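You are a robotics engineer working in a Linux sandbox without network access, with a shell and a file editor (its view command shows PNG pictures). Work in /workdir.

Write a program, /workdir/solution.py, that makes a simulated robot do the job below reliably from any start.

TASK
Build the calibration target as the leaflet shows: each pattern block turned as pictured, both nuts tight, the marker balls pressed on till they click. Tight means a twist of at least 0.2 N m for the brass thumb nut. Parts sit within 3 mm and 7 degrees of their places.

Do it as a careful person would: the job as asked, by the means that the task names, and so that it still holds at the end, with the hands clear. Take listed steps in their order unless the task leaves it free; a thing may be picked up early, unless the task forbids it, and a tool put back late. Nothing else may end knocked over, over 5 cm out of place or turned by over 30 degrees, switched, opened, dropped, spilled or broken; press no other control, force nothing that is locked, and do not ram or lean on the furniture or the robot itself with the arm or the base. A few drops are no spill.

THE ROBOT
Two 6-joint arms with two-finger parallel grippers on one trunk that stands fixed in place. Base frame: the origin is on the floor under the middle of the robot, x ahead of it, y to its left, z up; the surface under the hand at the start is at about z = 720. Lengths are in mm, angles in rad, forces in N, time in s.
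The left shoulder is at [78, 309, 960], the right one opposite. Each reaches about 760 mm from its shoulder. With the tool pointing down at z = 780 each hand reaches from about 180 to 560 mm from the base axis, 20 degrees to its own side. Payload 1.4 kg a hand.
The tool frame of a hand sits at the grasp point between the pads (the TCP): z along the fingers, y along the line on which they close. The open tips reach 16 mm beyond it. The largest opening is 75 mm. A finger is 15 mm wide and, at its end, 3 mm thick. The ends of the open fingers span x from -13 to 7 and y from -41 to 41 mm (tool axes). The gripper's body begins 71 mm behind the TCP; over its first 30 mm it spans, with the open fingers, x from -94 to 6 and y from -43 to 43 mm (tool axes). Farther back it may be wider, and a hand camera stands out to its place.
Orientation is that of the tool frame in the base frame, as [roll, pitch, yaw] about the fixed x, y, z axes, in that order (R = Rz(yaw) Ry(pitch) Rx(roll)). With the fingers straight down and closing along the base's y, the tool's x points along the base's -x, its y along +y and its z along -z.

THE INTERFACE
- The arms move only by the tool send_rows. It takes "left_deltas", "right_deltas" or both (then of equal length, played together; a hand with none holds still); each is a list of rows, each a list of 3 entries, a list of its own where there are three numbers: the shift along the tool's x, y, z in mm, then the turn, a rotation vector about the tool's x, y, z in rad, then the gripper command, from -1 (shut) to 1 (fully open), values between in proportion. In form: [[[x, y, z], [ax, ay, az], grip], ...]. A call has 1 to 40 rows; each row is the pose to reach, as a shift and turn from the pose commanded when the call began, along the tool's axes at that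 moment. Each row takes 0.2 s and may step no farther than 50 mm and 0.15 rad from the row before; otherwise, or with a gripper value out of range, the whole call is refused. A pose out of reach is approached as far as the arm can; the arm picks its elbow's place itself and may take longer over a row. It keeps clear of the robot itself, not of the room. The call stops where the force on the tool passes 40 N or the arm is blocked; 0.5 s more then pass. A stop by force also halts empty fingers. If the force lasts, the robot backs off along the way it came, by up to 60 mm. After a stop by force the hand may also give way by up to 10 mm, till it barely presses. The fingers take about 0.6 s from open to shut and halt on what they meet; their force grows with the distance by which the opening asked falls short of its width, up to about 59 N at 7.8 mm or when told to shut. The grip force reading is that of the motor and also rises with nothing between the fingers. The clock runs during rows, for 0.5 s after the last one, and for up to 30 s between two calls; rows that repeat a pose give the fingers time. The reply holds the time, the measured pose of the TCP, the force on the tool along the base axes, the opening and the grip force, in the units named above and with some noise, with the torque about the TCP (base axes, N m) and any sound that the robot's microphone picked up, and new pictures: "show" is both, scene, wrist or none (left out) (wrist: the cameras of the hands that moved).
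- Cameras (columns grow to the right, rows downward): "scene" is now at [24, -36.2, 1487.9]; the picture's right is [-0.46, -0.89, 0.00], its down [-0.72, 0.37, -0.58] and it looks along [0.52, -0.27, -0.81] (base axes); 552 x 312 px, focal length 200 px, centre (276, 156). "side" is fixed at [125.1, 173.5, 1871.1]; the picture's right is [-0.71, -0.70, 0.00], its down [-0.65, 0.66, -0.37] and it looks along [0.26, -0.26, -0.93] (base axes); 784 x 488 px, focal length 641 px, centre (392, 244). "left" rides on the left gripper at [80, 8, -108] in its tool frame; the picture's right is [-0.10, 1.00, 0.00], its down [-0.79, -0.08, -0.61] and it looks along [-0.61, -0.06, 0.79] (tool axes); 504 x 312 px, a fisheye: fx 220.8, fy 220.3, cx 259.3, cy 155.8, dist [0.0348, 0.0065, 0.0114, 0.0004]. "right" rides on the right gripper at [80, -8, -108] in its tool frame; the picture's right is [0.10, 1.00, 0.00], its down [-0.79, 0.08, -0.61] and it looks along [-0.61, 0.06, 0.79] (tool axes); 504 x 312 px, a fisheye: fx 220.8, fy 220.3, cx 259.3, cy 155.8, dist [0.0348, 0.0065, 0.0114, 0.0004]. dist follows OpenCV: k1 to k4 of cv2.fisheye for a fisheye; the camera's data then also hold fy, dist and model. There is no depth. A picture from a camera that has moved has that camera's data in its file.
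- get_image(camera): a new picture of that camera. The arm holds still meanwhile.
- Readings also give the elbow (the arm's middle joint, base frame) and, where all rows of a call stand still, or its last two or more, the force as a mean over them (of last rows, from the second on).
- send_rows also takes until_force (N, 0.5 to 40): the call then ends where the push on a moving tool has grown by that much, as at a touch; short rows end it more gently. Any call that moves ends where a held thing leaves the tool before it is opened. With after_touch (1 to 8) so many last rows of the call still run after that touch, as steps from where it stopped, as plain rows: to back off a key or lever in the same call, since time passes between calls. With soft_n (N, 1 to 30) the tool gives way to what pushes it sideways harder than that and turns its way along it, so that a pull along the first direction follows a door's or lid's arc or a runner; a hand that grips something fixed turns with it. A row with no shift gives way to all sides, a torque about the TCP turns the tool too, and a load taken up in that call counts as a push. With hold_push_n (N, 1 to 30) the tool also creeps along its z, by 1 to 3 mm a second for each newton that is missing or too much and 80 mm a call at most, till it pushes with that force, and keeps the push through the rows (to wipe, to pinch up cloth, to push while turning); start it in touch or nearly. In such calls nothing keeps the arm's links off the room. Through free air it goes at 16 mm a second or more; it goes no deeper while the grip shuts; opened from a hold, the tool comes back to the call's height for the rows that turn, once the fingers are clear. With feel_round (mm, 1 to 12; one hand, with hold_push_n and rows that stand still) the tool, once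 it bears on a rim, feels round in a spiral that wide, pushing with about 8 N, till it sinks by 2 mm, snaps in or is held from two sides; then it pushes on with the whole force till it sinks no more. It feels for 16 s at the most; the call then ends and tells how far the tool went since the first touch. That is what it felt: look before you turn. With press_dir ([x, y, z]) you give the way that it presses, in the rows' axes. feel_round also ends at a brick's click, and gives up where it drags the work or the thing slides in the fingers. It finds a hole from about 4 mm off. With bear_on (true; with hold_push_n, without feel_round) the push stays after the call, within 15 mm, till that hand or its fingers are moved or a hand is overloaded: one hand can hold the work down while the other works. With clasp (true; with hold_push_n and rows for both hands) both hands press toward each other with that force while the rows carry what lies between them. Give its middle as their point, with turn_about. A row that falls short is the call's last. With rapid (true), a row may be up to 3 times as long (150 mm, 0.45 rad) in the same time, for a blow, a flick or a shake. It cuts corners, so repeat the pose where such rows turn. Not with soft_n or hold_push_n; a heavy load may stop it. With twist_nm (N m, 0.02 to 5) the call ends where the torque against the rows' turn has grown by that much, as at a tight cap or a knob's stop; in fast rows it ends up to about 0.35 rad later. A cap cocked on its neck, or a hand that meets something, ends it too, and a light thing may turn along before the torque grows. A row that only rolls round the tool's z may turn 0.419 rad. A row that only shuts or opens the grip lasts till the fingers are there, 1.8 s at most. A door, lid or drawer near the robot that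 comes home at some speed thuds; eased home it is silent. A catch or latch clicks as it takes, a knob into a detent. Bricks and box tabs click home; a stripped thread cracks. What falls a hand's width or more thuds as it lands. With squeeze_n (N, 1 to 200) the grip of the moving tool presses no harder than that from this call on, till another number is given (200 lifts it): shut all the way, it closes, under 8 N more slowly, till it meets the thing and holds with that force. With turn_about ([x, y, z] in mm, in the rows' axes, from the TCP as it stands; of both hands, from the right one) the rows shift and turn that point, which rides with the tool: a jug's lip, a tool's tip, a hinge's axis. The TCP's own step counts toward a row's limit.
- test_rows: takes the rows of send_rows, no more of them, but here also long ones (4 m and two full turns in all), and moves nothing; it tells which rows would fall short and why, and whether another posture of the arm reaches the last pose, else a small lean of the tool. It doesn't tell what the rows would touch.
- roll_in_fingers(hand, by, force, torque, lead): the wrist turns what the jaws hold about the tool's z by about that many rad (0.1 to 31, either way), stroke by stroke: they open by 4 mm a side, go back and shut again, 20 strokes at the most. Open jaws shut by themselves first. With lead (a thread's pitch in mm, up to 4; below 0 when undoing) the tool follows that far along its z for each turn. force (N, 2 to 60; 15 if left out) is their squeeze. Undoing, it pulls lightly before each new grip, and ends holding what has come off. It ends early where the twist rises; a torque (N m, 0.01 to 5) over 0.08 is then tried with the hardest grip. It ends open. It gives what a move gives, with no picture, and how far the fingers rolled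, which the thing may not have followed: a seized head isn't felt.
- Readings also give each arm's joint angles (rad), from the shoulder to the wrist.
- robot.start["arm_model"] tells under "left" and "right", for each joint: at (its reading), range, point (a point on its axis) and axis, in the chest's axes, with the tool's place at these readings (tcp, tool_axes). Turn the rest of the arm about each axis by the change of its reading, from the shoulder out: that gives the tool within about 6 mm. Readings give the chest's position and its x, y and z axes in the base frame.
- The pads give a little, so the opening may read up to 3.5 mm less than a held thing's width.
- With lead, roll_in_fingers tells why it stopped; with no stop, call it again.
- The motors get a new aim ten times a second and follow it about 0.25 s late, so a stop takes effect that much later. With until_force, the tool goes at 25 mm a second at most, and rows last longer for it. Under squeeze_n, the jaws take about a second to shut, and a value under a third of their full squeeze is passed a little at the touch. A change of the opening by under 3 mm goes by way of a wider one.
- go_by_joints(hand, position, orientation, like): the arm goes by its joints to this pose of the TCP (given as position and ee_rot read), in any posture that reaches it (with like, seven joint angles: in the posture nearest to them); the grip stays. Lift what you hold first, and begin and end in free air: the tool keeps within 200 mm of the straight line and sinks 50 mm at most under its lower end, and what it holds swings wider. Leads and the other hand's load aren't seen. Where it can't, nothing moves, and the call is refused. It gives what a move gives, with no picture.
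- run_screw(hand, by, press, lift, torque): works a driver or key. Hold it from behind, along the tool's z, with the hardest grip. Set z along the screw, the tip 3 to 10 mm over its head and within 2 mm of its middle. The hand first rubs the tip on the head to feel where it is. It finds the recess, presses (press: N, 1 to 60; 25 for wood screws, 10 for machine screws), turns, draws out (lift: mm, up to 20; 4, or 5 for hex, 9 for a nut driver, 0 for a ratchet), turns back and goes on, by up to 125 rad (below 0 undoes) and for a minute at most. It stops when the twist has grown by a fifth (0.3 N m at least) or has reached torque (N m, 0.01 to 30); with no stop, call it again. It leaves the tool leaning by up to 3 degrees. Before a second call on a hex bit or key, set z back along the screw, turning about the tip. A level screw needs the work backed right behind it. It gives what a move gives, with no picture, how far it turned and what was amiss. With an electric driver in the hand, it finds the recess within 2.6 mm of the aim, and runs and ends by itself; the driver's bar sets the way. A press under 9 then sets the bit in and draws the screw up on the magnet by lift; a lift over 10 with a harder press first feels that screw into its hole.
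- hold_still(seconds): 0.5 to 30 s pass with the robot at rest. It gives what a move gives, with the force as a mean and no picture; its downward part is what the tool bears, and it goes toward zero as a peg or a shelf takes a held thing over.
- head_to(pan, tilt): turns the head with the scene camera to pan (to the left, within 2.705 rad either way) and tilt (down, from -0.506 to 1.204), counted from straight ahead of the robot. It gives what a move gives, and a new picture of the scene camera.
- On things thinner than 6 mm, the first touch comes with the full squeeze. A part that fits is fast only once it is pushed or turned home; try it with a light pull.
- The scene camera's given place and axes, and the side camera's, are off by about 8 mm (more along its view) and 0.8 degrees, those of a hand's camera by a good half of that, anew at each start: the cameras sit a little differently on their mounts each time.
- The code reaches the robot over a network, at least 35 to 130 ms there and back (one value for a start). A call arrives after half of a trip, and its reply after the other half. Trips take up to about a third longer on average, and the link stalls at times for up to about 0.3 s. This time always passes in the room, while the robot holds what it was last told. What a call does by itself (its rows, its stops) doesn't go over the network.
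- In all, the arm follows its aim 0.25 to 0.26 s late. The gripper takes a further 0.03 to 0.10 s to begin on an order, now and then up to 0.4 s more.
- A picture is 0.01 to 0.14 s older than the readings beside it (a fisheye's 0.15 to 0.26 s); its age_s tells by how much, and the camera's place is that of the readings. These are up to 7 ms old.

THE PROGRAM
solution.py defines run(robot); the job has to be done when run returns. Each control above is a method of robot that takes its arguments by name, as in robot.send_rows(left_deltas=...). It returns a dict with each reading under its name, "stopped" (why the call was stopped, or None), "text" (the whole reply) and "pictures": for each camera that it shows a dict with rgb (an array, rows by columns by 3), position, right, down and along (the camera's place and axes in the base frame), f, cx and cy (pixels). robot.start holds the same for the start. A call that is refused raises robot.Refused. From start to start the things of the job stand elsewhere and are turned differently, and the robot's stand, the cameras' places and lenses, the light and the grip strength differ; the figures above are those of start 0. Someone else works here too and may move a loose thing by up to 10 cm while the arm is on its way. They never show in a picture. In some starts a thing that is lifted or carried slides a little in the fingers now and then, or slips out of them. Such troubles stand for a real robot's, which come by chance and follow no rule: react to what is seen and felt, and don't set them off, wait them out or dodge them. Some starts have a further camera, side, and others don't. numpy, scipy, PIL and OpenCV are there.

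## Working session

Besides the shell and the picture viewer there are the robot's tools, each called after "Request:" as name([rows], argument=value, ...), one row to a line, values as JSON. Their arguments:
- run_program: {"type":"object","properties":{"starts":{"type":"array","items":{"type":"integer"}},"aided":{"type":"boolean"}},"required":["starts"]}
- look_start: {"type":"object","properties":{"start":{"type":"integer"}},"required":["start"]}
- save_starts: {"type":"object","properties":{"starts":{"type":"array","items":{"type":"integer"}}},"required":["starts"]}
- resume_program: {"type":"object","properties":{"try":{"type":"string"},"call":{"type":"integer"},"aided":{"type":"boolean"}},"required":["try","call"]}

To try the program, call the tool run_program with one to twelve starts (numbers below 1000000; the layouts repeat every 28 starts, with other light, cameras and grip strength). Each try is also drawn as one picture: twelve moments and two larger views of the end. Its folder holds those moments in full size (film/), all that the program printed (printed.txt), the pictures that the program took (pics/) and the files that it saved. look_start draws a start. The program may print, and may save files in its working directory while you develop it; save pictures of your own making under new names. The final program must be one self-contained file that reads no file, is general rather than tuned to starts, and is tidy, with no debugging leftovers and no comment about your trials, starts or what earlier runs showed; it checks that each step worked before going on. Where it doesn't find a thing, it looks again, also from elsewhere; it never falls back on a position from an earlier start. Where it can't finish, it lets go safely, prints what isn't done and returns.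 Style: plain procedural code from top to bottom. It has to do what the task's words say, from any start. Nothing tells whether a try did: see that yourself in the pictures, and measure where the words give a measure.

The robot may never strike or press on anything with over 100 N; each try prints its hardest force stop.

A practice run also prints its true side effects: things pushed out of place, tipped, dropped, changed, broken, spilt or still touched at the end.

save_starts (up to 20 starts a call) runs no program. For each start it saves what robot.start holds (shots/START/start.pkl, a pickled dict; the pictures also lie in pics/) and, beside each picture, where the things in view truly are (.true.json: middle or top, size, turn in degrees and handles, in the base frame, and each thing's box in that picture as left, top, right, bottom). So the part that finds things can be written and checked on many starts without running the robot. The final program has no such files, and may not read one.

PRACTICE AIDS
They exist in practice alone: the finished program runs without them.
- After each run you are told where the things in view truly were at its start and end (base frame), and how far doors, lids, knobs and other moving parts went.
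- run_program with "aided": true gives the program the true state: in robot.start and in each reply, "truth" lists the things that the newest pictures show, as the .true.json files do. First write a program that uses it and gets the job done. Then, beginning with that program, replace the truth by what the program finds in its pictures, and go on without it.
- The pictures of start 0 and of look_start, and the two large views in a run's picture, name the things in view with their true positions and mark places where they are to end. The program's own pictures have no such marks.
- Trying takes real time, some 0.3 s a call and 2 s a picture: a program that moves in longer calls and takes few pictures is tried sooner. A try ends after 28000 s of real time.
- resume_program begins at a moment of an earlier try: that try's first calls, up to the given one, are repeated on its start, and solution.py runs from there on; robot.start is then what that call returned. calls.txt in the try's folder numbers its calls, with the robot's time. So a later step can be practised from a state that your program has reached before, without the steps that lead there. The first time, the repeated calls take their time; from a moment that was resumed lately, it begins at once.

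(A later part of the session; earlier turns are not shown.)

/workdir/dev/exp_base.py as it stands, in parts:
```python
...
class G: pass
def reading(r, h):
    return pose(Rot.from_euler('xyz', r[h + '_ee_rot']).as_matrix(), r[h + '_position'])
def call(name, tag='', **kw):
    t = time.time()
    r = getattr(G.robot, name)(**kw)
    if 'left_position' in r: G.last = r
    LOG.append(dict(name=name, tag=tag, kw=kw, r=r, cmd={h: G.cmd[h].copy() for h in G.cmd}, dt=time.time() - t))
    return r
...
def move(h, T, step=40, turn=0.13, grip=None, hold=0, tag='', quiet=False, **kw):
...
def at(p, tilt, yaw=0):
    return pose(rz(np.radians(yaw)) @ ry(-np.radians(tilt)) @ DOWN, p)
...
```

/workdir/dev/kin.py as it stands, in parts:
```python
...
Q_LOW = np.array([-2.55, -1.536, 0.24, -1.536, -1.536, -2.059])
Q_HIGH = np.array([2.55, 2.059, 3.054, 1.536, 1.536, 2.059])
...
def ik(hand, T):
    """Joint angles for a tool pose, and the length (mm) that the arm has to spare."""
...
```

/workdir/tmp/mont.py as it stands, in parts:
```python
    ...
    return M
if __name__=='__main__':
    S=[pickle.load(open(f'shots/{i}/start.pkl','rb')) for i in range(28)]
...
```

Request:
run_program(starts=[26], aided=true)

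```text
start 26: the program ran to its end; ended at 38 s after 21 calls; force stops 0; side effects: none; picture: runs/004_start26/film.png
truly, at the start (base frame, mm): green pattern block middle [370.0, -19.0, 732.0], turned 54.0 degrees; white pattern block middle [498.0, -362.0, 732.0], turned -96.0 degrees; orange pattern block middle [376.0, -393.0, 732.0], turned -178.0 degrees; purple pattern block middle [561.0, -249.0, 732.0], turned 72.0 degrees; yellow pattern block middle [395.0, -90.0, 732.0], turned 154.0 degrees; striped scale bar middle [278.0, 61.0, 727.0], turned 79.0 degrees; round bubble level middle [414.0, -166.0, 729.0], turned -159.0 degrees; blue marker post middle [506.0, 239.0, 773.0], turned -3.0 degrees; red marker post middle [511.0, 345.0, 761.0], turned -3.0 degrees; black marker post middle [501.0, 134.0, 786.0], turned -3.0 degrees; red marker post middle [509.0, 292.0, 761.0], turned -3.0 degrees; blue marker post middle [504.0, 187.0, 773.0], turned -3.0 degrees; brass thumb nut middle [337.0, -166.0, 728.0], turned 143.0 degrees; brass thumb nut middle [457.0, -225.0, 728.0], turned 56.0 degrees; marker ball middle [447.0, 349.0, 744.0], turned -3.0 degrees; marker ball middle [445.0, 296.0, 744.0], turned -3.0 degrees
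truly, at the end (base frame, mm): green pattern block middle [370.0, -19.0, 732.0], turned 54.0 degrees; white pattern block middle [498.0, -362.0, 732.0], turned -96.0 degrees; orange pattern block middle [376.0, -393.0, 732.0], turned -178.0 degrees; purple pattern block middle [561.0, -249.0, 732.0], turned 72.0 degrees; yellow pattern block middle [395.0, -90.0, 732.0], turned 154.0 degrees; striped scale bar middle [278.0, 61.0, 727.0], turned 79.0 degrees; round bubble level middle [414.0, -166.0, 729.0], turned -159.0 degrees; blue marker post middle [506.0, 239.0, 773.0], turned -3.0 degrees; red marker post middle [511.0, 345.0, 761.0], turned -3.0 degrees; black marker post middle [501.0, 134.0, 786.0], turned -3.0 degrees; red marker post middle [509.0, 292.0, 761.0], turned -3.0 degrees; blue marker post middle [504.0, 187.0, 773.0], turned -3.0 degrees; brass thumb nut middle [337.0, -166.0, 728.0], turned 143.0 degrees; brass thumb nut middle [457.0, -225.0, 728.0], turned 56.0 degrees; marker ball middle [447.0, 349.0, 744.0], turned -3.0 degrees; marker ball middle [445.0, 296.0, 744.0], turned -3.0 degrees
oint angles', 'right_elbow', "right joints allow a turn about the tool's z of", 'chest position', 'chest axes', 'head pan, tilt', 'truth', 'pictures'])
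 right t 21.3 cmd [ 300. -400.  950.] err [-4.1 -0.1 -5. ] [-0.26  1.03 -0.2 ] F [0.6, 0.6, -1.6] gap 75.0 None
(array([ 0.  ,  0.44,  1.44,  1.26, -0.  ,  0.  ]), np.float64(90.76600586243688))
view left t 23.5 cmd [400. 300. 940.] err [-1.4 -1.1 -0.8] [-0.21 -0.29 -0.32] F [-3.9, 0.1, -1.3] gap 75.0 None
(array([-0.14,  0.65,  1.32,  1.17, -0.  ,  0.14]), np.float64(73.91754833146996))
view left t 24.9 cmd [440. 240. 890.] err [-1.3  0.5  2.4] [-0.32  0.29 -0.21] F [-4.3, 0.9, -0.9] gap 75.0 None
(array([-0.18,  0.29,  2.11,  0.39,  0.06,  0.17]), np.float64(210.35869056250982))
view left t 26.3 cmd [400. 240. 830.] err [ 0.6  1.  -3.8] [-0.19  0.29 -0.16] F [3.4, -0.7, -0.7] gap 75.0 None
(array([-0.39,  0.33,  2.27,  0.05,  0.19,  0.34]), np.float64(243.23758933240435))
view left t 27.5 cmd [400. 180. 800.] err [ 2.1 -1.2  1.7] [-0.52 -0.31 -0.21] F [0.7, 0.0, -0.2] gap 75.0 None
(array([-0.65,  1.03,  0.59,  1.35,  0.05,  0.29]), np.float64(8.073087071622524))
 left t 28.7 cmd [400. 180. 900.] err [0.2 1.8 1.2] [ 0.32 -0.66  0.15] F [-1.2, 0.3, -0.3] gap 75.0 None
view left t 30.5 cmd [450.   0. 900.] err [ 1.2 -0.7  0.5] [ 0.2  -0.04  0.41] F [5.0, -4.3, 1.6] gap 75.0 None
(array([-0.63,  1.08,  0.68,  0.94,  0.04,  0.09]), np.float64(12.656891072708504))
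view left t 31.9 cmd [520. -30. 860.] err [ 1.3 -2.4  7.7] [-0.43 -0.59  0.36] F [-3.2, 2.4, 0.5] gap 75.0 None
 left t 33.4 cmd [450.   0. 950.] err [ 26.8  -8.4 -46.3] [-1.77 -4.26 -4.22] F [1.3, -0.6, -0.8] gap 75.0 None
 left t 36.6 cmd [250. 480. 950.] err [ 64.7   0.  -74.6] [-2.16 -5.72 -3.68] F [-3.2, -3.5, -0.3] gap 75.0 None
clock: 37.8
left_position: [314.7, 480.3, 875.5]
left_ee_rot: [-3.108, 0.101, 3.081]
left_wrist_force: [-1.8, -1.7, -0.4]
left_torque: [0.04, -0.01, 0.02]
left_finger_gap: 75.0
left_grasp_force: 0.0
left_joint angles: [-0.579, 0.298, 0.0, 1.89, 0.892, 1.484, -0.639]
left_elbow: [142.0, 353.2, 1212.0]
right_position: [296.6, -400.4, 945.5]
right_ee_rot: [-3.136, -0.012, 3.138]
right_wrist_force: [0.7, 0.6, -0.6]
right_torque: [-0.07, 0.01, -0.05]
right_finger_gap: 75.0
right_grasp_force: 0.1
right_joint angles: [-0.339, 0.119, 0.0, 1.84, 1.196, 1.58, -0.335]
right_elbow: [108.0, -316.9, 1222.1]
chest position: [-0.1, 0.1, 960.0]
chest axes: [[1.0, 0.0, 0.0], [0.0, 1.0, 0.0], [0.0, 0.0, 1.0]]
head pan, tilt: [0.002, 1.0]
```

```bash
cd /workdir; ls runs/004_start26 runs/004_start26/*/ | tr '\n' ' '; cut -c1-420 runs/004_start26/printed.txt | head -52; cat > dev/vw.py <<'E'
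import pickle,cv2,numpy as np,sys,glob
def mont(ims,cols):
    h=max(i.shape[0] for i in ims);w=max(i.shape[1] for i in ims)
    rows=(len(ims)+cols-1)//cols
    M=np.zeros((h*rows,w*cols,3),np.uint8)
    for n,i in enumerate(ims):
        M[n//cols*h:n//cols*h+i.shape[0],n%cols*w:n%cols*w+i.shape[1]]=i
    return M
def load(run):
    return pickle.load(open(glob.glob(f'/workdir/runs/{int(run):03d}_*/**/log.pkl',recursive=True)[0],'rb'))
def pics(L):
    return [(i,c,p) for i,e in enumerate(L) for c,p in (e['r'].get('pictures') or {}).items()]
if __name__=='__main__':
    L=load(sys.argv[1]); sc=float(sys.argv[2]); cols=int(sys.argv[3]); sel=[int(a) for a in sys.argv[4:]]
    ims=[]
    for i,c,p in pics(L):
        if (sel and i not in sel) or (not sel and i==0): continue
        im=cv2.resize(p['rgb'][:,:,::-1],None,fx=sc,fy=sc,interpolation=cv2.INTER_CUBIC if sc>1 else cv2.INTER_AREA)
        im=(255*(im/255.)**.7).astype('uint8')
        cv2.putText(im,f"{i} {L[i]['tag']}",(5,16),0,0.5,(0,255,255),1); ims.append(im)
    cv2.imwrite('/workdir/tmp/v.png',mont(ims,cols))
E
python3 dev/vw.py 4 0.9 4; python3 -c "
import sys; sys.path.insert(0,'dev')
from vw import *
print([round(e['dt'],1) for e in load(4)])"
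```

```text
runs/004_start26: calls.txt film film.png log.pkl pics printed.txt solution.py  runs/004_start26/film/: 00_0s.png 01_5s.png 02_5s.png 03_11s.png 04_17s.png 05_24s.png 06_24s.png 07_29s.png 08_37s.png 09_38s.png 10_38s.png 11_38s.png  runs/004_start26/pics/: 000_left.json 000_left.png 000_right.json 000_right.png 000_scene.json 000_scene.png 000_side.json 000_side.png 001_right.json 001_right.png 002_right.json 002_right.png 003_right.json 003_right.png 004_right.json 004_right.png 006_right.json 006_right.png 007_right.json 007_right.png 008_right.json 008_right.png 010_right.json 010_right.png 011_right.json 011_right.png 013_right.json 013_right.png 015_left.json 015_left.png 017_left.json 017_left.png 018_left.json 018_left.png 019_left.json 019_left.png 022_left.json 022_left.png 023_left.json 023_left.png 027_scene.json 027_scene.png /workdir/runs/004_start26 3.13.15 (main, Aug  5 2026, 12:25:43) [GCC 15.3.0] 2 True
16 [{'name': 'green pattern block', 'centre': [370.0, -19.0, 732.0], 'size': [32.0, 32.0, 24.0], 'yaw': 54.0, 'tilt': 0, 'foot_top_z': [720.0, 744.0]}, {'name': 'white pattern block', 'centre': [498.0, -362.0, 732.0], 'size': [32.0, 32.0, 24.0], 'yaw': -96.0, 'tilt': 0, 'foot_top_z': [720.0, 744.0]}, {'name': 'orange pattern block', 'centre': [376.0, -393.0, 732.0], 'size': [32.0, 32.0, 24.0], 'yaw': -178.0, 'tilt': 
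(array([ 0.37,  0.57,  1.4 ,  1.17, -0.  , -0.37]), np.float64(84.52964331202065))
view right t 1.4 cmd [ 400. -150.  900.] err [-2.4 -0.1  3.3] [-0.03  0.   -0.21] F [-3.0, -1.1, -0.8] gap 75.0 None
(array([ 0.52,  1.05,  0.73,  1.36, -0.  , -0.52]), np.float64(15.334904987050322))
view right t 2.8 cmd [450. -50. 860.] err [-0.2 -1.4  4.9] [ 0.32 -0.29  0.21] F [-6.0, -3.7, -0.5] gap 75.0 None
(array([ 0.52,  1.  ,  1.  ,  0.99, -0.09, -0.52]), np.float64(36.7534619108564))
view right t 4.0 cmd [480. -50. 810.] err [-2.7 -0.5 -7.7] [-0.2   0.89 -0.06] F [3.4, 2.5, -0.3] gap 75.0 None
(array([ 0.41,  0.96,  1.08,  0.84, -0.02, -0.06]), np.float64(44.93224113099376))
view right t 5.4 cmd [ 520. -100.  810.] err [-1.8 -0.6 -5.9] [-0.46  0.68 -0.25] F [3.1, 1.0, -0.2] gap 75.0 None
(array([ 0.47,  1.04,  0.87,  0.84, -0.19, -0.43]), np.float64(25.29680154292339))
view right t 6.8 cmd [560. -60. 830.] err [0.2 0.2 3.4] [0.34 0.13 0.19] F [-4.9, -2.4, -0.4] gap 75.0 None
(array([ 0.39,  0.87,  1.29,  0.32, -0.24, -0.3 ]), np.float64(69.66292242217895))
view right t 8.2 cmd [ 600. -110.  830.] err [-0.5  2.7 -5.7] [0.47 0.52 0.07] F [4.5, 1.8, -0.6] gap 75.0 None
(array([ 0.47,  0.98,  0.98,  1.18, -0.  ,  0.75]), np.float64(35.3001991143376))
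view right t 11.2 cmd [ 480. -120.  830.] err [0.5 0.1 4.1] [ 0.39 -0.42 -0.18] F [-2.9, -2.2, 0.3] gap 75.0 None
(array([ 0.41,  0.86,  1.18,  1.05, -0.17, -1.28]), np.float64(56.17264463925591))
view right t 15.4 cmd [ 480. -100.  830.] err [-1.3 -0.3 -5.4] [0.   0.93 0.4 ] F [-3.3, -1.3, -0.7] gap 75.0 None
(array([ 0.63,  0.88,  1.16,  1.1 , -0.  , -1.16]), np.float64(53.59392609158493))
view right t 17.0 cmd [400.   0. 830.] err [ 2.2 -0.4  4.7] [ 0.32 -0.65 -0.4 ] F [-1.1, -1.2, 1.0] gap 75.0 None
(array([ 0.58,  0.87,  1.3 ,  0.97, -0.  , -0.58]), np.float64(70.73383985928848))
view right t 18.7 cmd [400. -50. 800.] err [1.8 1.5 2.6] [ 0.09 -0.29 -0.09] F [-0.7, 0.4, 0.5] gap 75.0 None
clock: 18.7
left_position: [303.2, 551.5, 939.7]
left_ee_rot: [3.124, 0.0, -3.138]
left_wrist_force: [-0.4, 0.2, -0.3]
left_torque: [0.02, 0.0, -0.03]
left_finger_gap: 75.0
left_grasp_force: 0.0
left_joint angles: [-0.714, 0.422, 0.0, 1.473, 1.236, 1.585, -0.71]
left_elbow: [157.0, 383.9, 1201.1]
right_position: [401.8, -48.5, 802.6]
right_ee_rot: [3.14, 0.005, 3.14]
right_wrist_force: [-0.7, 0.4, 0.5]
right_torque: [-0.04, 0.01, -0.06]
right_finger_gap: 75.0
right_grasp_force: 0.2
right_joint angles: [0.578, 0.873, 0.0, 1.29, 0.974, 1.573, 0.579]
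right_elbow: [245.9, -178.8, 1130.2]
right joints allow a turn about the tool's z of: [1.396, -2.618]
chest position: [-0.1, 0.1, 960.0]
chest axes: [[1.0, 0.0, 0.0], [0.0, 1.0, 0.0], [0.0, 0.0, 1.0]]
head pan, tilt: [0.024, 1.169]
dict_keys(['stopped', 'text', 'clock', 'left_position', 'left_ee_rot', 'left_wrist_force', 'left_torque', 'left_finger_gap', 'left_grasp_force', 'left_joint angles', 'left_elbow', 'right_position', 'right_ee_rot', 'right_wrist_force', 'right_torque', 'right_finger_gap', 'right_grasp_force', 'right_joint angles', 'right_elbow', "right joints allow a turn about the tool's z of", 'chest position', 'chest axes', 'head pa
 right t 21.3 cmd [ 300. -400.  950.] err [-4.1 -0.1 -5. ] [-0.26  1.03 -0.2 ] F [0.6, 0.6, -1.6] gap 75.0 None
(array([ 0.  ,  0.44,  1.44,  1.26, -0.  ,  0.  ]), np.float64(90.76600586243688))
view left t 23.5 cmd [400. 300. 940.] err [-1.4 -1.1 -0.8] [-0.21 -0.29 -0.32] F [-3.9, 0.1, -1.3] gap 75.0 None
(array([-0.14,  0.65,  1.32,  1.17, -0.  ,  0.14]), np.float64(73.91754833146996))
view left t 24.9 cmd [440. 240. 890.] err [-1.3  0.5  2.4] [-0.32  0.29 -0.21] F [-4.3, 0.9, -0.9] gap 75.0 None
(array([-0.18,  0.29,  2.11,  0.39,  0.06,  0.17]), np.float64(210.35869056250982))
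view left t 26.3 cmd [400. 240. 830.] err [ 0.6  1.  -3.8] [-0.19  0.29 -0.16] F [3.4, -0.7, -0.7] gap 75.0 None
(array([-0.39,  0.33,  2.27,  0.05,  0.19,  0.34]), np.float64(243.23758933240435))
[0, 1.2, 1.1, 1.0, 1.6, 1.0, 1.0, 1.9, 2.5, 1.3, 1.1, 1.0, 1.4, 1.0, 1.0, 1.0, 0.5, 1.2, 1.0, 0.6, 1.2, 0.9]
```

View /workdir/tmp/v.png

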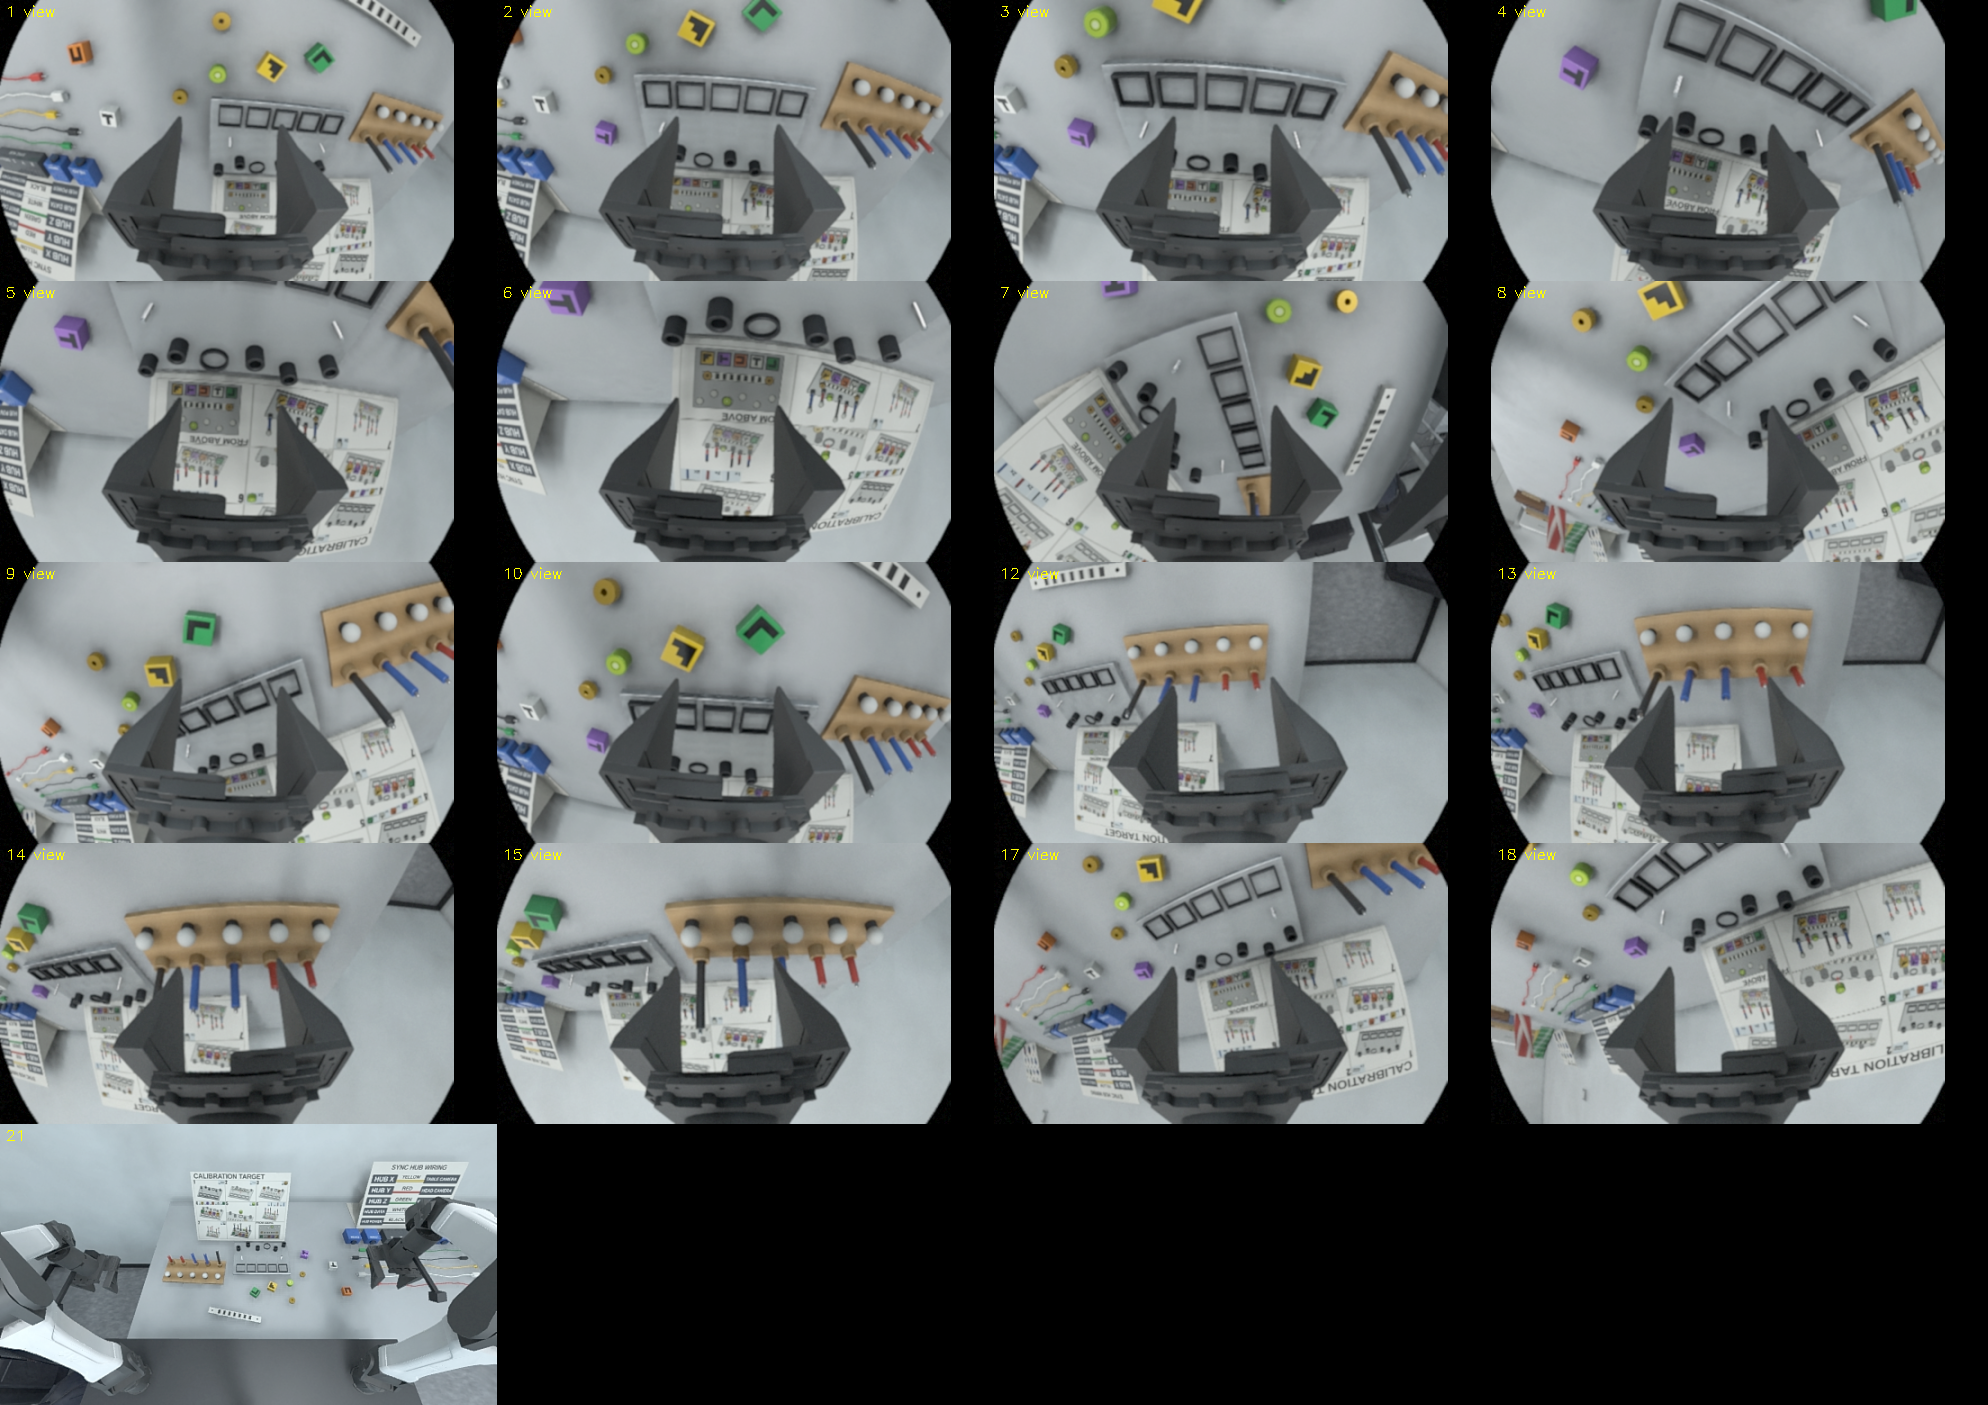

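```bash
cd /workdir; cat > dev/e1.py <<'E'
def ok(h,T):
    q,sp=ik(h,T); g=sp>2 and np.all(q>Q_LOW) and np.all(q<Q_HIGH)
    if not g: print('UNREACH',T[:3,3],q,sp)
    return g
def main():
    h='right'
    for p,t,y in [([400,-150,900],0,0),([480,-110,850],5,0),([510,-108,800],10,0),([540,-108,790],20,0),([520,-160,780],10,20),([520,-60,780],20,30),([560,-108,790],25,0),([600,-108,790],30,0),([630,-108,800],40,0),([640,-160,790],40,10),([640,-60,790],45,20),([680,-150,830],50,10),([660,-80,840],50,20),([520,-160,830],10,60),([520,-160,800],0,90),([500,-100,830],15,-40),([400,-100,800],0,0),([380,-170,775],0,0),([400,-170,775],20,0),([350,0,790],0,0),([400,-330,850],0,0),([530,-370,775],20,0)]:
        T=at(p,t,y)
        if ok(h,T): r=move(h,T,hold=1,show='wrist',tag='view')
    move(h,at([430,-30,830],10,20),grip=-1)
    move(h,at([440,-30,770],10,20),show='wrist')
    r=move(h,at([440,-30,720],10,20),until_force=6,show='wrist'); print(r['text'])
    G.cmd[h]=reading(r,h)
    T=G.cmd[h].copy(); T[2,3]+=4
    r=move(h,T,show='wrist')
    T=T.copy(); T[0,3]+=50
    r=move(h,T,until_force=15,show='wrist'); print(r['text'][:300])
    G.cmd[h]=reading(r,h)
    move(h,at([430,-30,830],10,20),show='wrist')
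    move(h,at([300,-400,950],0,0))
    h='left'
    for p,t,y in [([440,240,890],0,0),([520,200,850],15,0),([550,280,810],20,0),([560,275,800],40,0),([600,275,820],50,0),([640,275,850],60,0),([560,200,880],40,0),([620,170,880],60,0),([440,240,890],0,0)]:
        T=at(p,t,y)
        if ok(h,T): r=move(h,T,hold=1,show='wrist',tag='view')
    call('get_image',camera='side')
E
cat dev/kin.py dev/exp_base.py dev/e1.py > solution.py
```

```text
(no output)
```

Request:
run_program(starts=[0], aided=true)

```text
start 0: the program ran to its end; ended at 64 s after 39 calls; force stops 0; side effects: none; picture: runs/005_start0/film.png
truly, at the start (base frame, mm): green pattern block middle [347.0, -465.0, 732.0], turned 56.0 degrees; white pattern block middle [650.0, -399.0, 732.0], turned 141.0 degrees; orange pattern block middle [371.0, -94.0, 732.0], turned -137.0 degrees; purple pattern block middle [461.0, -332.0, 732.0], turned -144.0 degrees; yellow pattern block middle [353.0, -226.0, 732.0], turned 154.0 degrees; striped scale bar middle [311.0, 26.0, 727.0], turned 96.0 degrees; round bubble level middle [518.0, -382.0, 729.0], turned 163.0 degrees; blue marker post middle [594.0, 195.0, 773.0], turned -2.0 degrees; red marker post middle [597.0, 301.0, 761.0], turned -2.0 degrees; black marker post middle [590.0, 89.0, 786.0], turned -2.0 degrees; red marker post middle [596.0, 248.0, 761.0], turned -2.0 degrees; blue marker post middle [592.0, 142.0, 773.0], turned -2.0 degrees; brass thumb nut middle [348.0, -158.0, 728.0], turned -36.0 degrees; brass thumb nut middle [561.0, -293.0, 728.0], turned -4.0 degrees; marker ball middle [534.0, 303.0, 744.0], turned -2.0 degrees; marker ball middle [532.0, 250.0, 744.0], turned -2.0 degrees
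truly, at the end (base frame, mm): green pattern block middle [347.0, -465.0, 732.0], turned 56.0 degrees; white pattern block middle [650.0, -399.0, 732.0], turned 141.0 degrees; orange pattern block middle [371.0, -94.0, 732.0], turned -137.0 degrees; purple pattern block middle [461.0, -332.0, 732.0], turned -144.0 degrees; yellow pattern block middle [353.0, -226.0, 732.0], turned 154.0 degrees; striped scale bar middle [311.0, 26.0, 727.0], turned 96.0 degrees; round bubble level middle [518.0, -382.0, 729.0], turned 163.0 degrees; blue marker post middle [594.0, 195.0, 773.0], turned -2.0 degrees; red marker post middle [597.0, 301.0, 761.0], turned -2.0 degrees; black marker post middle [590.0, 89.0, 786.0], turned -2.0 degrees; red marker post middle [596.0, 248.0, 761.0], turned -2.0 degrees; blue marker post middle [592.0, 142.0, 773.0], turned -2.0 degrees; brass thumb nut middle [348.0, -158.0, 728.0], turned -36.0 degrees; brass thumb nut middle [561.0, -293.0, 728.0], turned -4.0 degrees; marker ball middle [534.0, 303.0, 744.0], turned -2.0 degrees; marker ball middle [532.0, 250.0, 744.0], turned -2.0 degrees
3, 0.18, -2.791]
right_wrist_force: [-0.4, 1.1, 1.7]
right_torque: [0.01, 0.04, 0.04]
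right_finger_gap: 0.0
right_grasp_force: 45.5
right_joint angles: [0.613, 1.019, 0.0, 1.271, 0.675, 1.609, 0.258]
right_elbow: [259.8, -158.9, 1098.1]
right joints allow a turn about the tool's z of: [1.745, -2.269]
chest position: [0.1, -0.1, 959.9]
chest axes: [[1.0, 0.0, 0.0], [0.0, 1.0, 0.0], [0.0, 0.0, 1.0]]
head pan, tilt: [-0.478, 0.949]
stopped in row 2 (right hand): the force on the tool changed by as much as was asked; the commanded pose now lies on the row's line, as far along as the tool got
 right t 43.2 cmd [440.7 -25.9 741.9] err [-0.2 -1.  -3.9] [-0.08  0.22 -0.06] F [-3.4, -1.1, 0.2] gap 0.0 None
 right t 45.8 cmd [490.7 -25.9 741.9] err [-45.8   1.    2.4] [-0.78  6.98  0.95] F [2.4, 2.0, -0.7] gap 0.0 stopped in row 2 (right hand): the force on the tool changed by as much as was asked; the commanded pose now lies on the row's line, as far along as the tool got
clock: 45.8
left_position: [360.1, 478.4, 941.8]
left_ee_rot: [3.126, 0.002, -3.136]
left_wrist_force: [0.1, -0.7, 0.0]
left_torque: [0.01, 0.0, 0.02]
left_finger_gap: 74.9
left_grasp_force: 0.2
left_joint angles: [-0.473, 0.445, 0.0, 1.431, 1.257, 1.585, -0.468]
left_elbow: [179.0, 361.0, 1198.1]
r
 right t 47.0 cmd [430. -30. 830.] err [ 4.8  0.1 -2.4] [ 0.26 -0.97 -0.22] F [6.6, 3.9, -0.9] gap 0.0 None
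 right t 49.8 cmd [ 300. -400.  950.] err [-1.4  1.3 -5.4] [ 0.02 -0.69 -0.09] F [2.2, 0.0, -1.7] gap 0.0 None
view left t 51.9 cmd [440. 240. 890.] err [0.  0.2 2.4] [ 0.03 -0.23 -0.49] F [-3.9, 0.7, 0.2] gap 74.9 None
view left t 53.3 cmd [520. 200. 850.] err [-0.6  1.2  2.8] [-0.36  0.39 -0.25] F [-6.5, 2.7, -1.0] gap 74.9 None
view left t 54.7 cmd [550. 280. 810.] err [2.3 0.4 6.8] [ 0.25 -0.8   0.18] F [-0.5, -0.4, 0.8] gap 74.9 None
view left t 56.1 cmd [560. 275. 800.] err [-0.6  0.5 -4.4] [-0.07  0.7  -0.09] F [2.4, 0.4, 0.1] gap 74.9 None
view left t 57.3 cmd [600. 275. 820.] err [-3.6  0.2  0.3] [-0.32  0.27  0.  ] F [-1.9, 0.2, 0.7] gap 74.9 None
view left t 58.5 cmd [640. 275. 850.] err [-3.6 -0.8  1.7] [-0.37  0.53 -0.02] F [-3.3, 0.0, 1.1] gap 74.9 None
view left t 59.9 cmd [560. 200. 880.] err [-1.5 -0.5 -8.6] [-0.01  0.7  -0.51] F [1.1, -0.5, -1.4] gap 74.9 None
view left t 61.3 cmd [620. 170. 880.] err [1.9 0.8 6. ] [-0.78 -0.4  -0.08] F [1.1, -1.5, 2.2] gap 74.9 None
view left t 63.9 cmd [440. 240. 890.] err [-1.4  0.1  2.4] [ 0.49 -0.57  0.32] F [-2.8, 0.1, -1.9] gap 74.9 None
```

Request:
save_starts(starts=[28,37,51,65,1009,56009])

```text
shots/28: start.pkl, pics/000_scene.true.json, pics/000_right.true.json, pics/000_left.true.json, pics/000_side.true.json
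shots/37: start.pkl, pics/000_scene.true.json, pics/000_right.true.json, pics/000_left.true.json, pics/000_side.true.json
shots/51: start.pkl, pics/000_scene.true.json, pics/000_right.true.json, pics/000_left.true.json, pics/000_side.true.json
shots/65: start.pkl, pics/000_scene.true.json, pics/000_right.true.json, pics/000_left.true.json, pics/000_side.true.json
shots/1009: start.pkl, pics/000_scene.true.json, pics/000_right.true.json, pics/000_left.true.json, pics/000_side.true.json
shots/56009: start.pkl, pics/000_scene.true.json, pics/000_right.true.json, pics/000_left.true.json, pics/000_side.true.json
```

```bash
cd /workdir; python3 -c "
import json
for i in [0,28,9,37,65,56009,23,51,1,1009]:
    t=json.load(open(f'shots/{i}/pics/000_scene.true.json'))['things']
    print(i,[(x['centre'][:2],x['yaw']) for x in t[:3]])
"; grep -v '^[lrch]' runs/005_start0/printed.txt | cut -c1-150 | sed -n 20,28p; python3 dev/vw.py 5 1.3 3 3 7 8 9 10 12 15 18 19 22 25 27 33 34 35
```

```text
0 [([347.0, -465.0], 56.0), ([650.0, -399.0], 141.0), ([371.0, -94.0], -137.0)]
28 [([347.0, -465.0], 56.0), ([650.0, -399.0], 141.0), ([371.0, -94.0], -137.0)]
9 [([513.0, 142.0], -149.0), ([652.0, -305.0], 74.0), ([730.0, -266.0], 62.0)]
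37 [([513.0, 142.0], -149.0), ([652.0, -305.0], 74.0), ([730.0, -266.0], 62.0)]
65 [([513.0, 142.0], -149.0), ([652.0, -305.0], 74.0), ([730.0, -266.0], 62.0)]
56009 [([513.0, 142.0], -149.0), ([652.0, -305.0], 74.0), ([730.0, -266.0], 62.0)]
23 [([620.0, -353.0], 10.0), ([718.0, -166.0], 51.0), ([736.0, -250.0], -84.0)]
51 [([620.0, -353.0], 10.0), ([718.0, -166.0], 51.0), ([736.0, -250.0], -84.0)]
1 [([396.0, -400.0], 96.0), ([384.0, 83.0], -109.0), ([559.0, -202.0], 65.0)]
1009 [([396.0, -400.0], 96.0), ([384.0, 83.0], -109.0), ([559.0, -202.0], 65.0)]
view right t 32.2 cmd [350.   0. 790.] err [ 0.1 -2.5  0.7] [ 0.09 -0.69  0.09] F [-2.1, -2.9, -0.4] gap 74.9 None
view right t 34.8 cmd [ 400. -330.  850.] err [-1.8 -2.8 -2.5] [-0.66  0.12 -0.21] F [-2.3, 0.4, -0.7] gap 74.9 None
view right t 36.4 cmd [ 530. -370.  775.] err [-2.7  0.4  2.9] [-0.19  0.4  -0.16] F [-4.1, 1.2, 1.4] gap 74.9 None
 right t 38.8 cmd [430. -30. 830.] err [-2.2 -1.2  2.6] [0.36 0.1  0.15] F [-5.8, -4.6, -1.0] gap 0.0 None
 right t 39.8 cmd [440. -30. 770.] err [-0.7  3.9  6.7] [ 0.58 -0.18  0.17] F [-2.7, -1.3, 1.2] gap 0.0 None
 right t 42.5 cmd [440. -30. 720.] err [ 0.7  4.1 17.9] [ 0.56 -0.13  0.17] F [-0.4, 1.1, 1.7] gap 0.0 stopped in row 2 (right hand): the force on the
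stopped in row 2 (right hand): the force on the tool changed by as much as was asked; the commanded pose now lies on the row's line, as far along as t
 right t 43.2 cmd [440.7 -25.9 741.9] err [-0.2 -1.  -3.9] [-0.08  0.22 -0.06] F [-3.4, -1.1, 0.2] gap 0.0 None
 right t 45.8 cmd [490.7 -25.9 741.9] err [-45.8   1.    2.4] [-0.78  6.98  0.95] F [2.4, 2.0, -0.7] gap 0.0 stopped in row 2 (right hand): the force 
```

View /workdir/tmp/v.png

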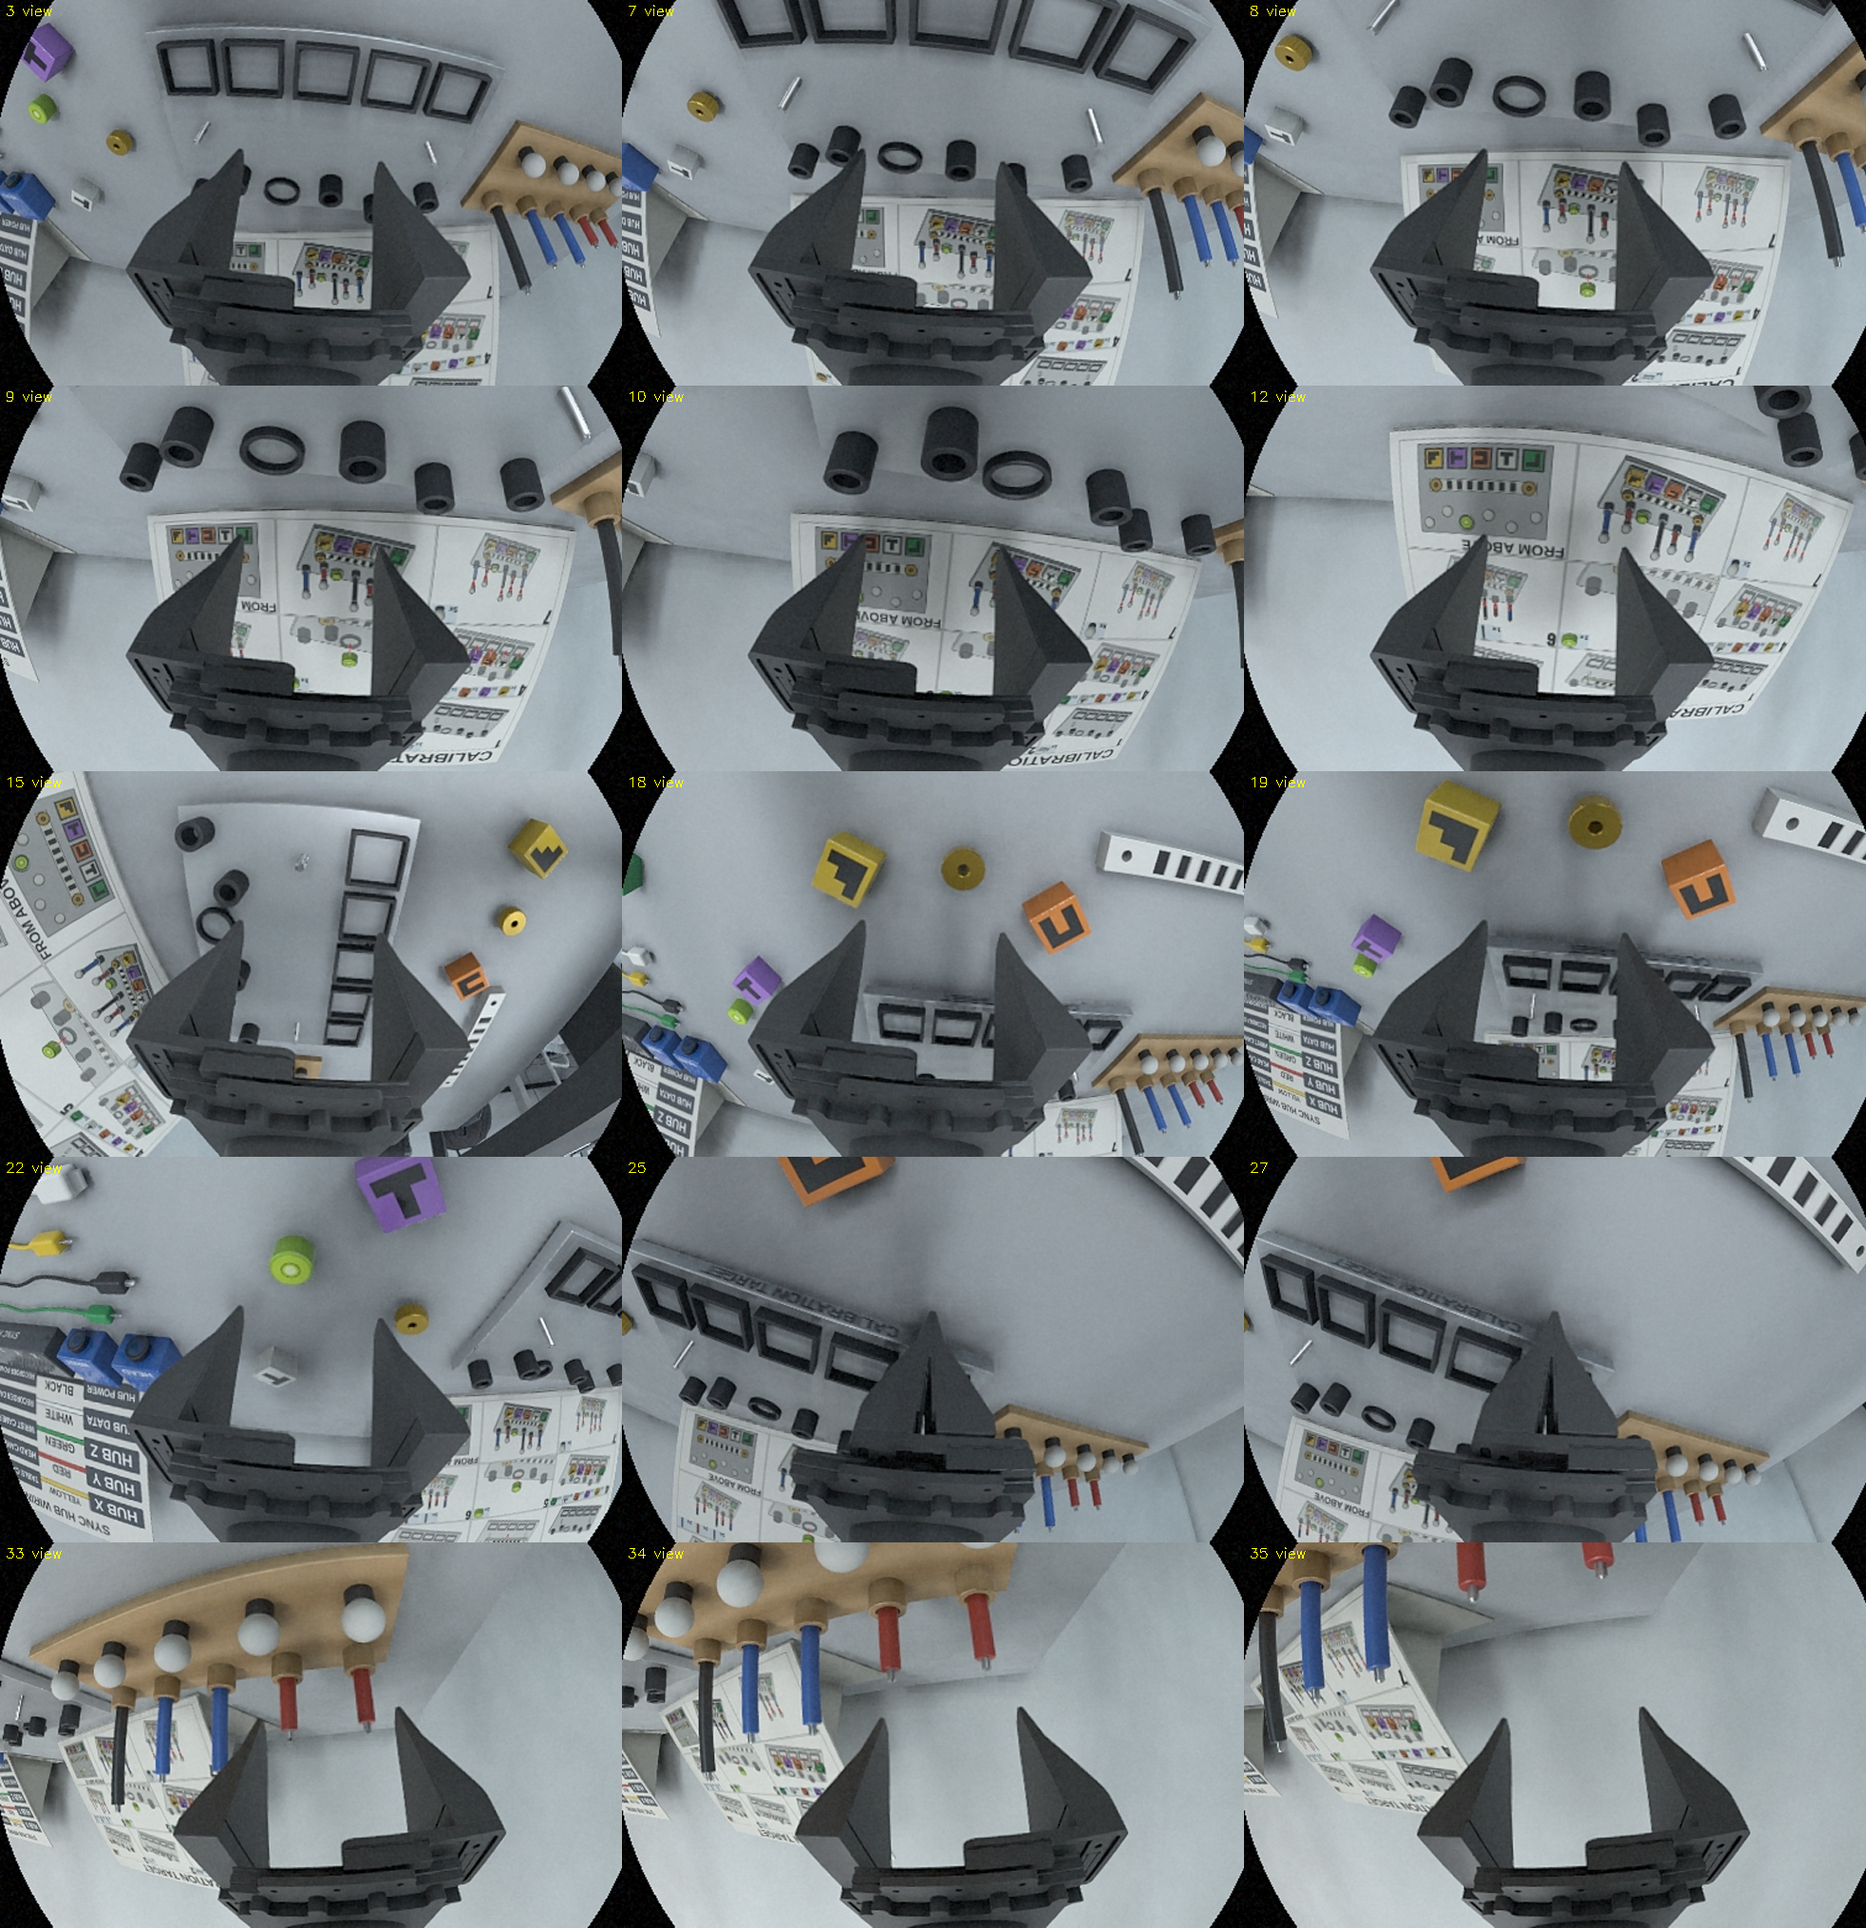

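```bash
cd /workdir; python3 -c "
import sys; sys.path.insert(0,'dev')
from vw import *
L=load(5)
im=L[12]['r']['pictures']['right']['rgb'][30:150,115:400,::-1][::-1,::-1]
a=cv2.resize(im,None,fx=5,fy=5,interpolation=cv2.INTER_CUBIC)
cv2.imwrite('tmp/v.png',a)
for i in range(23,29):
    r=L[i]['r']; print(i,r['right_joint angles'],r['right_position'],r['right_wrist_force'],r['right_torque'])
"; cat runs/005_start0/calls.txt | cut -c1-200 | tail -14 | head -5
```

```text
23 [0.62, 0.817, 0.0, 1.251, 0.904, 1.609, 0.265] [427.8, -31.2, 832.6] [-5.8, -4.6, -1.0] [0.06, -0.02, 0.05]
24 [0.614, 0.941, 0.0, 1.253, 0.77, 1.609, 0.26] [439.3, -26.1, 776.7] [-2.7, -1.3, 1.2] [0.01, 0.07, -0.03]
25 [0.613, 1.019, 0.0, 1.271, 0.675, 1.609, 0.258] [440.7, -25.9, 737.9] [-0.4, 1.1, 1.7] [0.01, 0.04, 0.04]
26 [0.613, 1.019, 0.0, 1.271, 0.679, 1.607, 0.258] [440.5, -26.9, 738.0] [-3.4, -1.1, 0.2] [0.01, -0.03, 0.01]
27 [0.592, 1.148, 0.0, 0.991, 0.934, 1.548, 0.229] [444.9, -24.9, 744.3] [2.4, 2.0, -0.7] [0.03, 0.08, 0.0]
28 [0.618, 0.836, 0.0, 1.236, 0.885, 1.625, 0.269] [434.8, -29.9, 827.6] [6.6, 3.9, -0.9] [0.03, 0.03, 0.05]
26 43.2 s send_rows
27 45.8 s send_rows
28 47.0 s send_rows
29 49.8 s send_rows
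30 51.9 s send_rows
```

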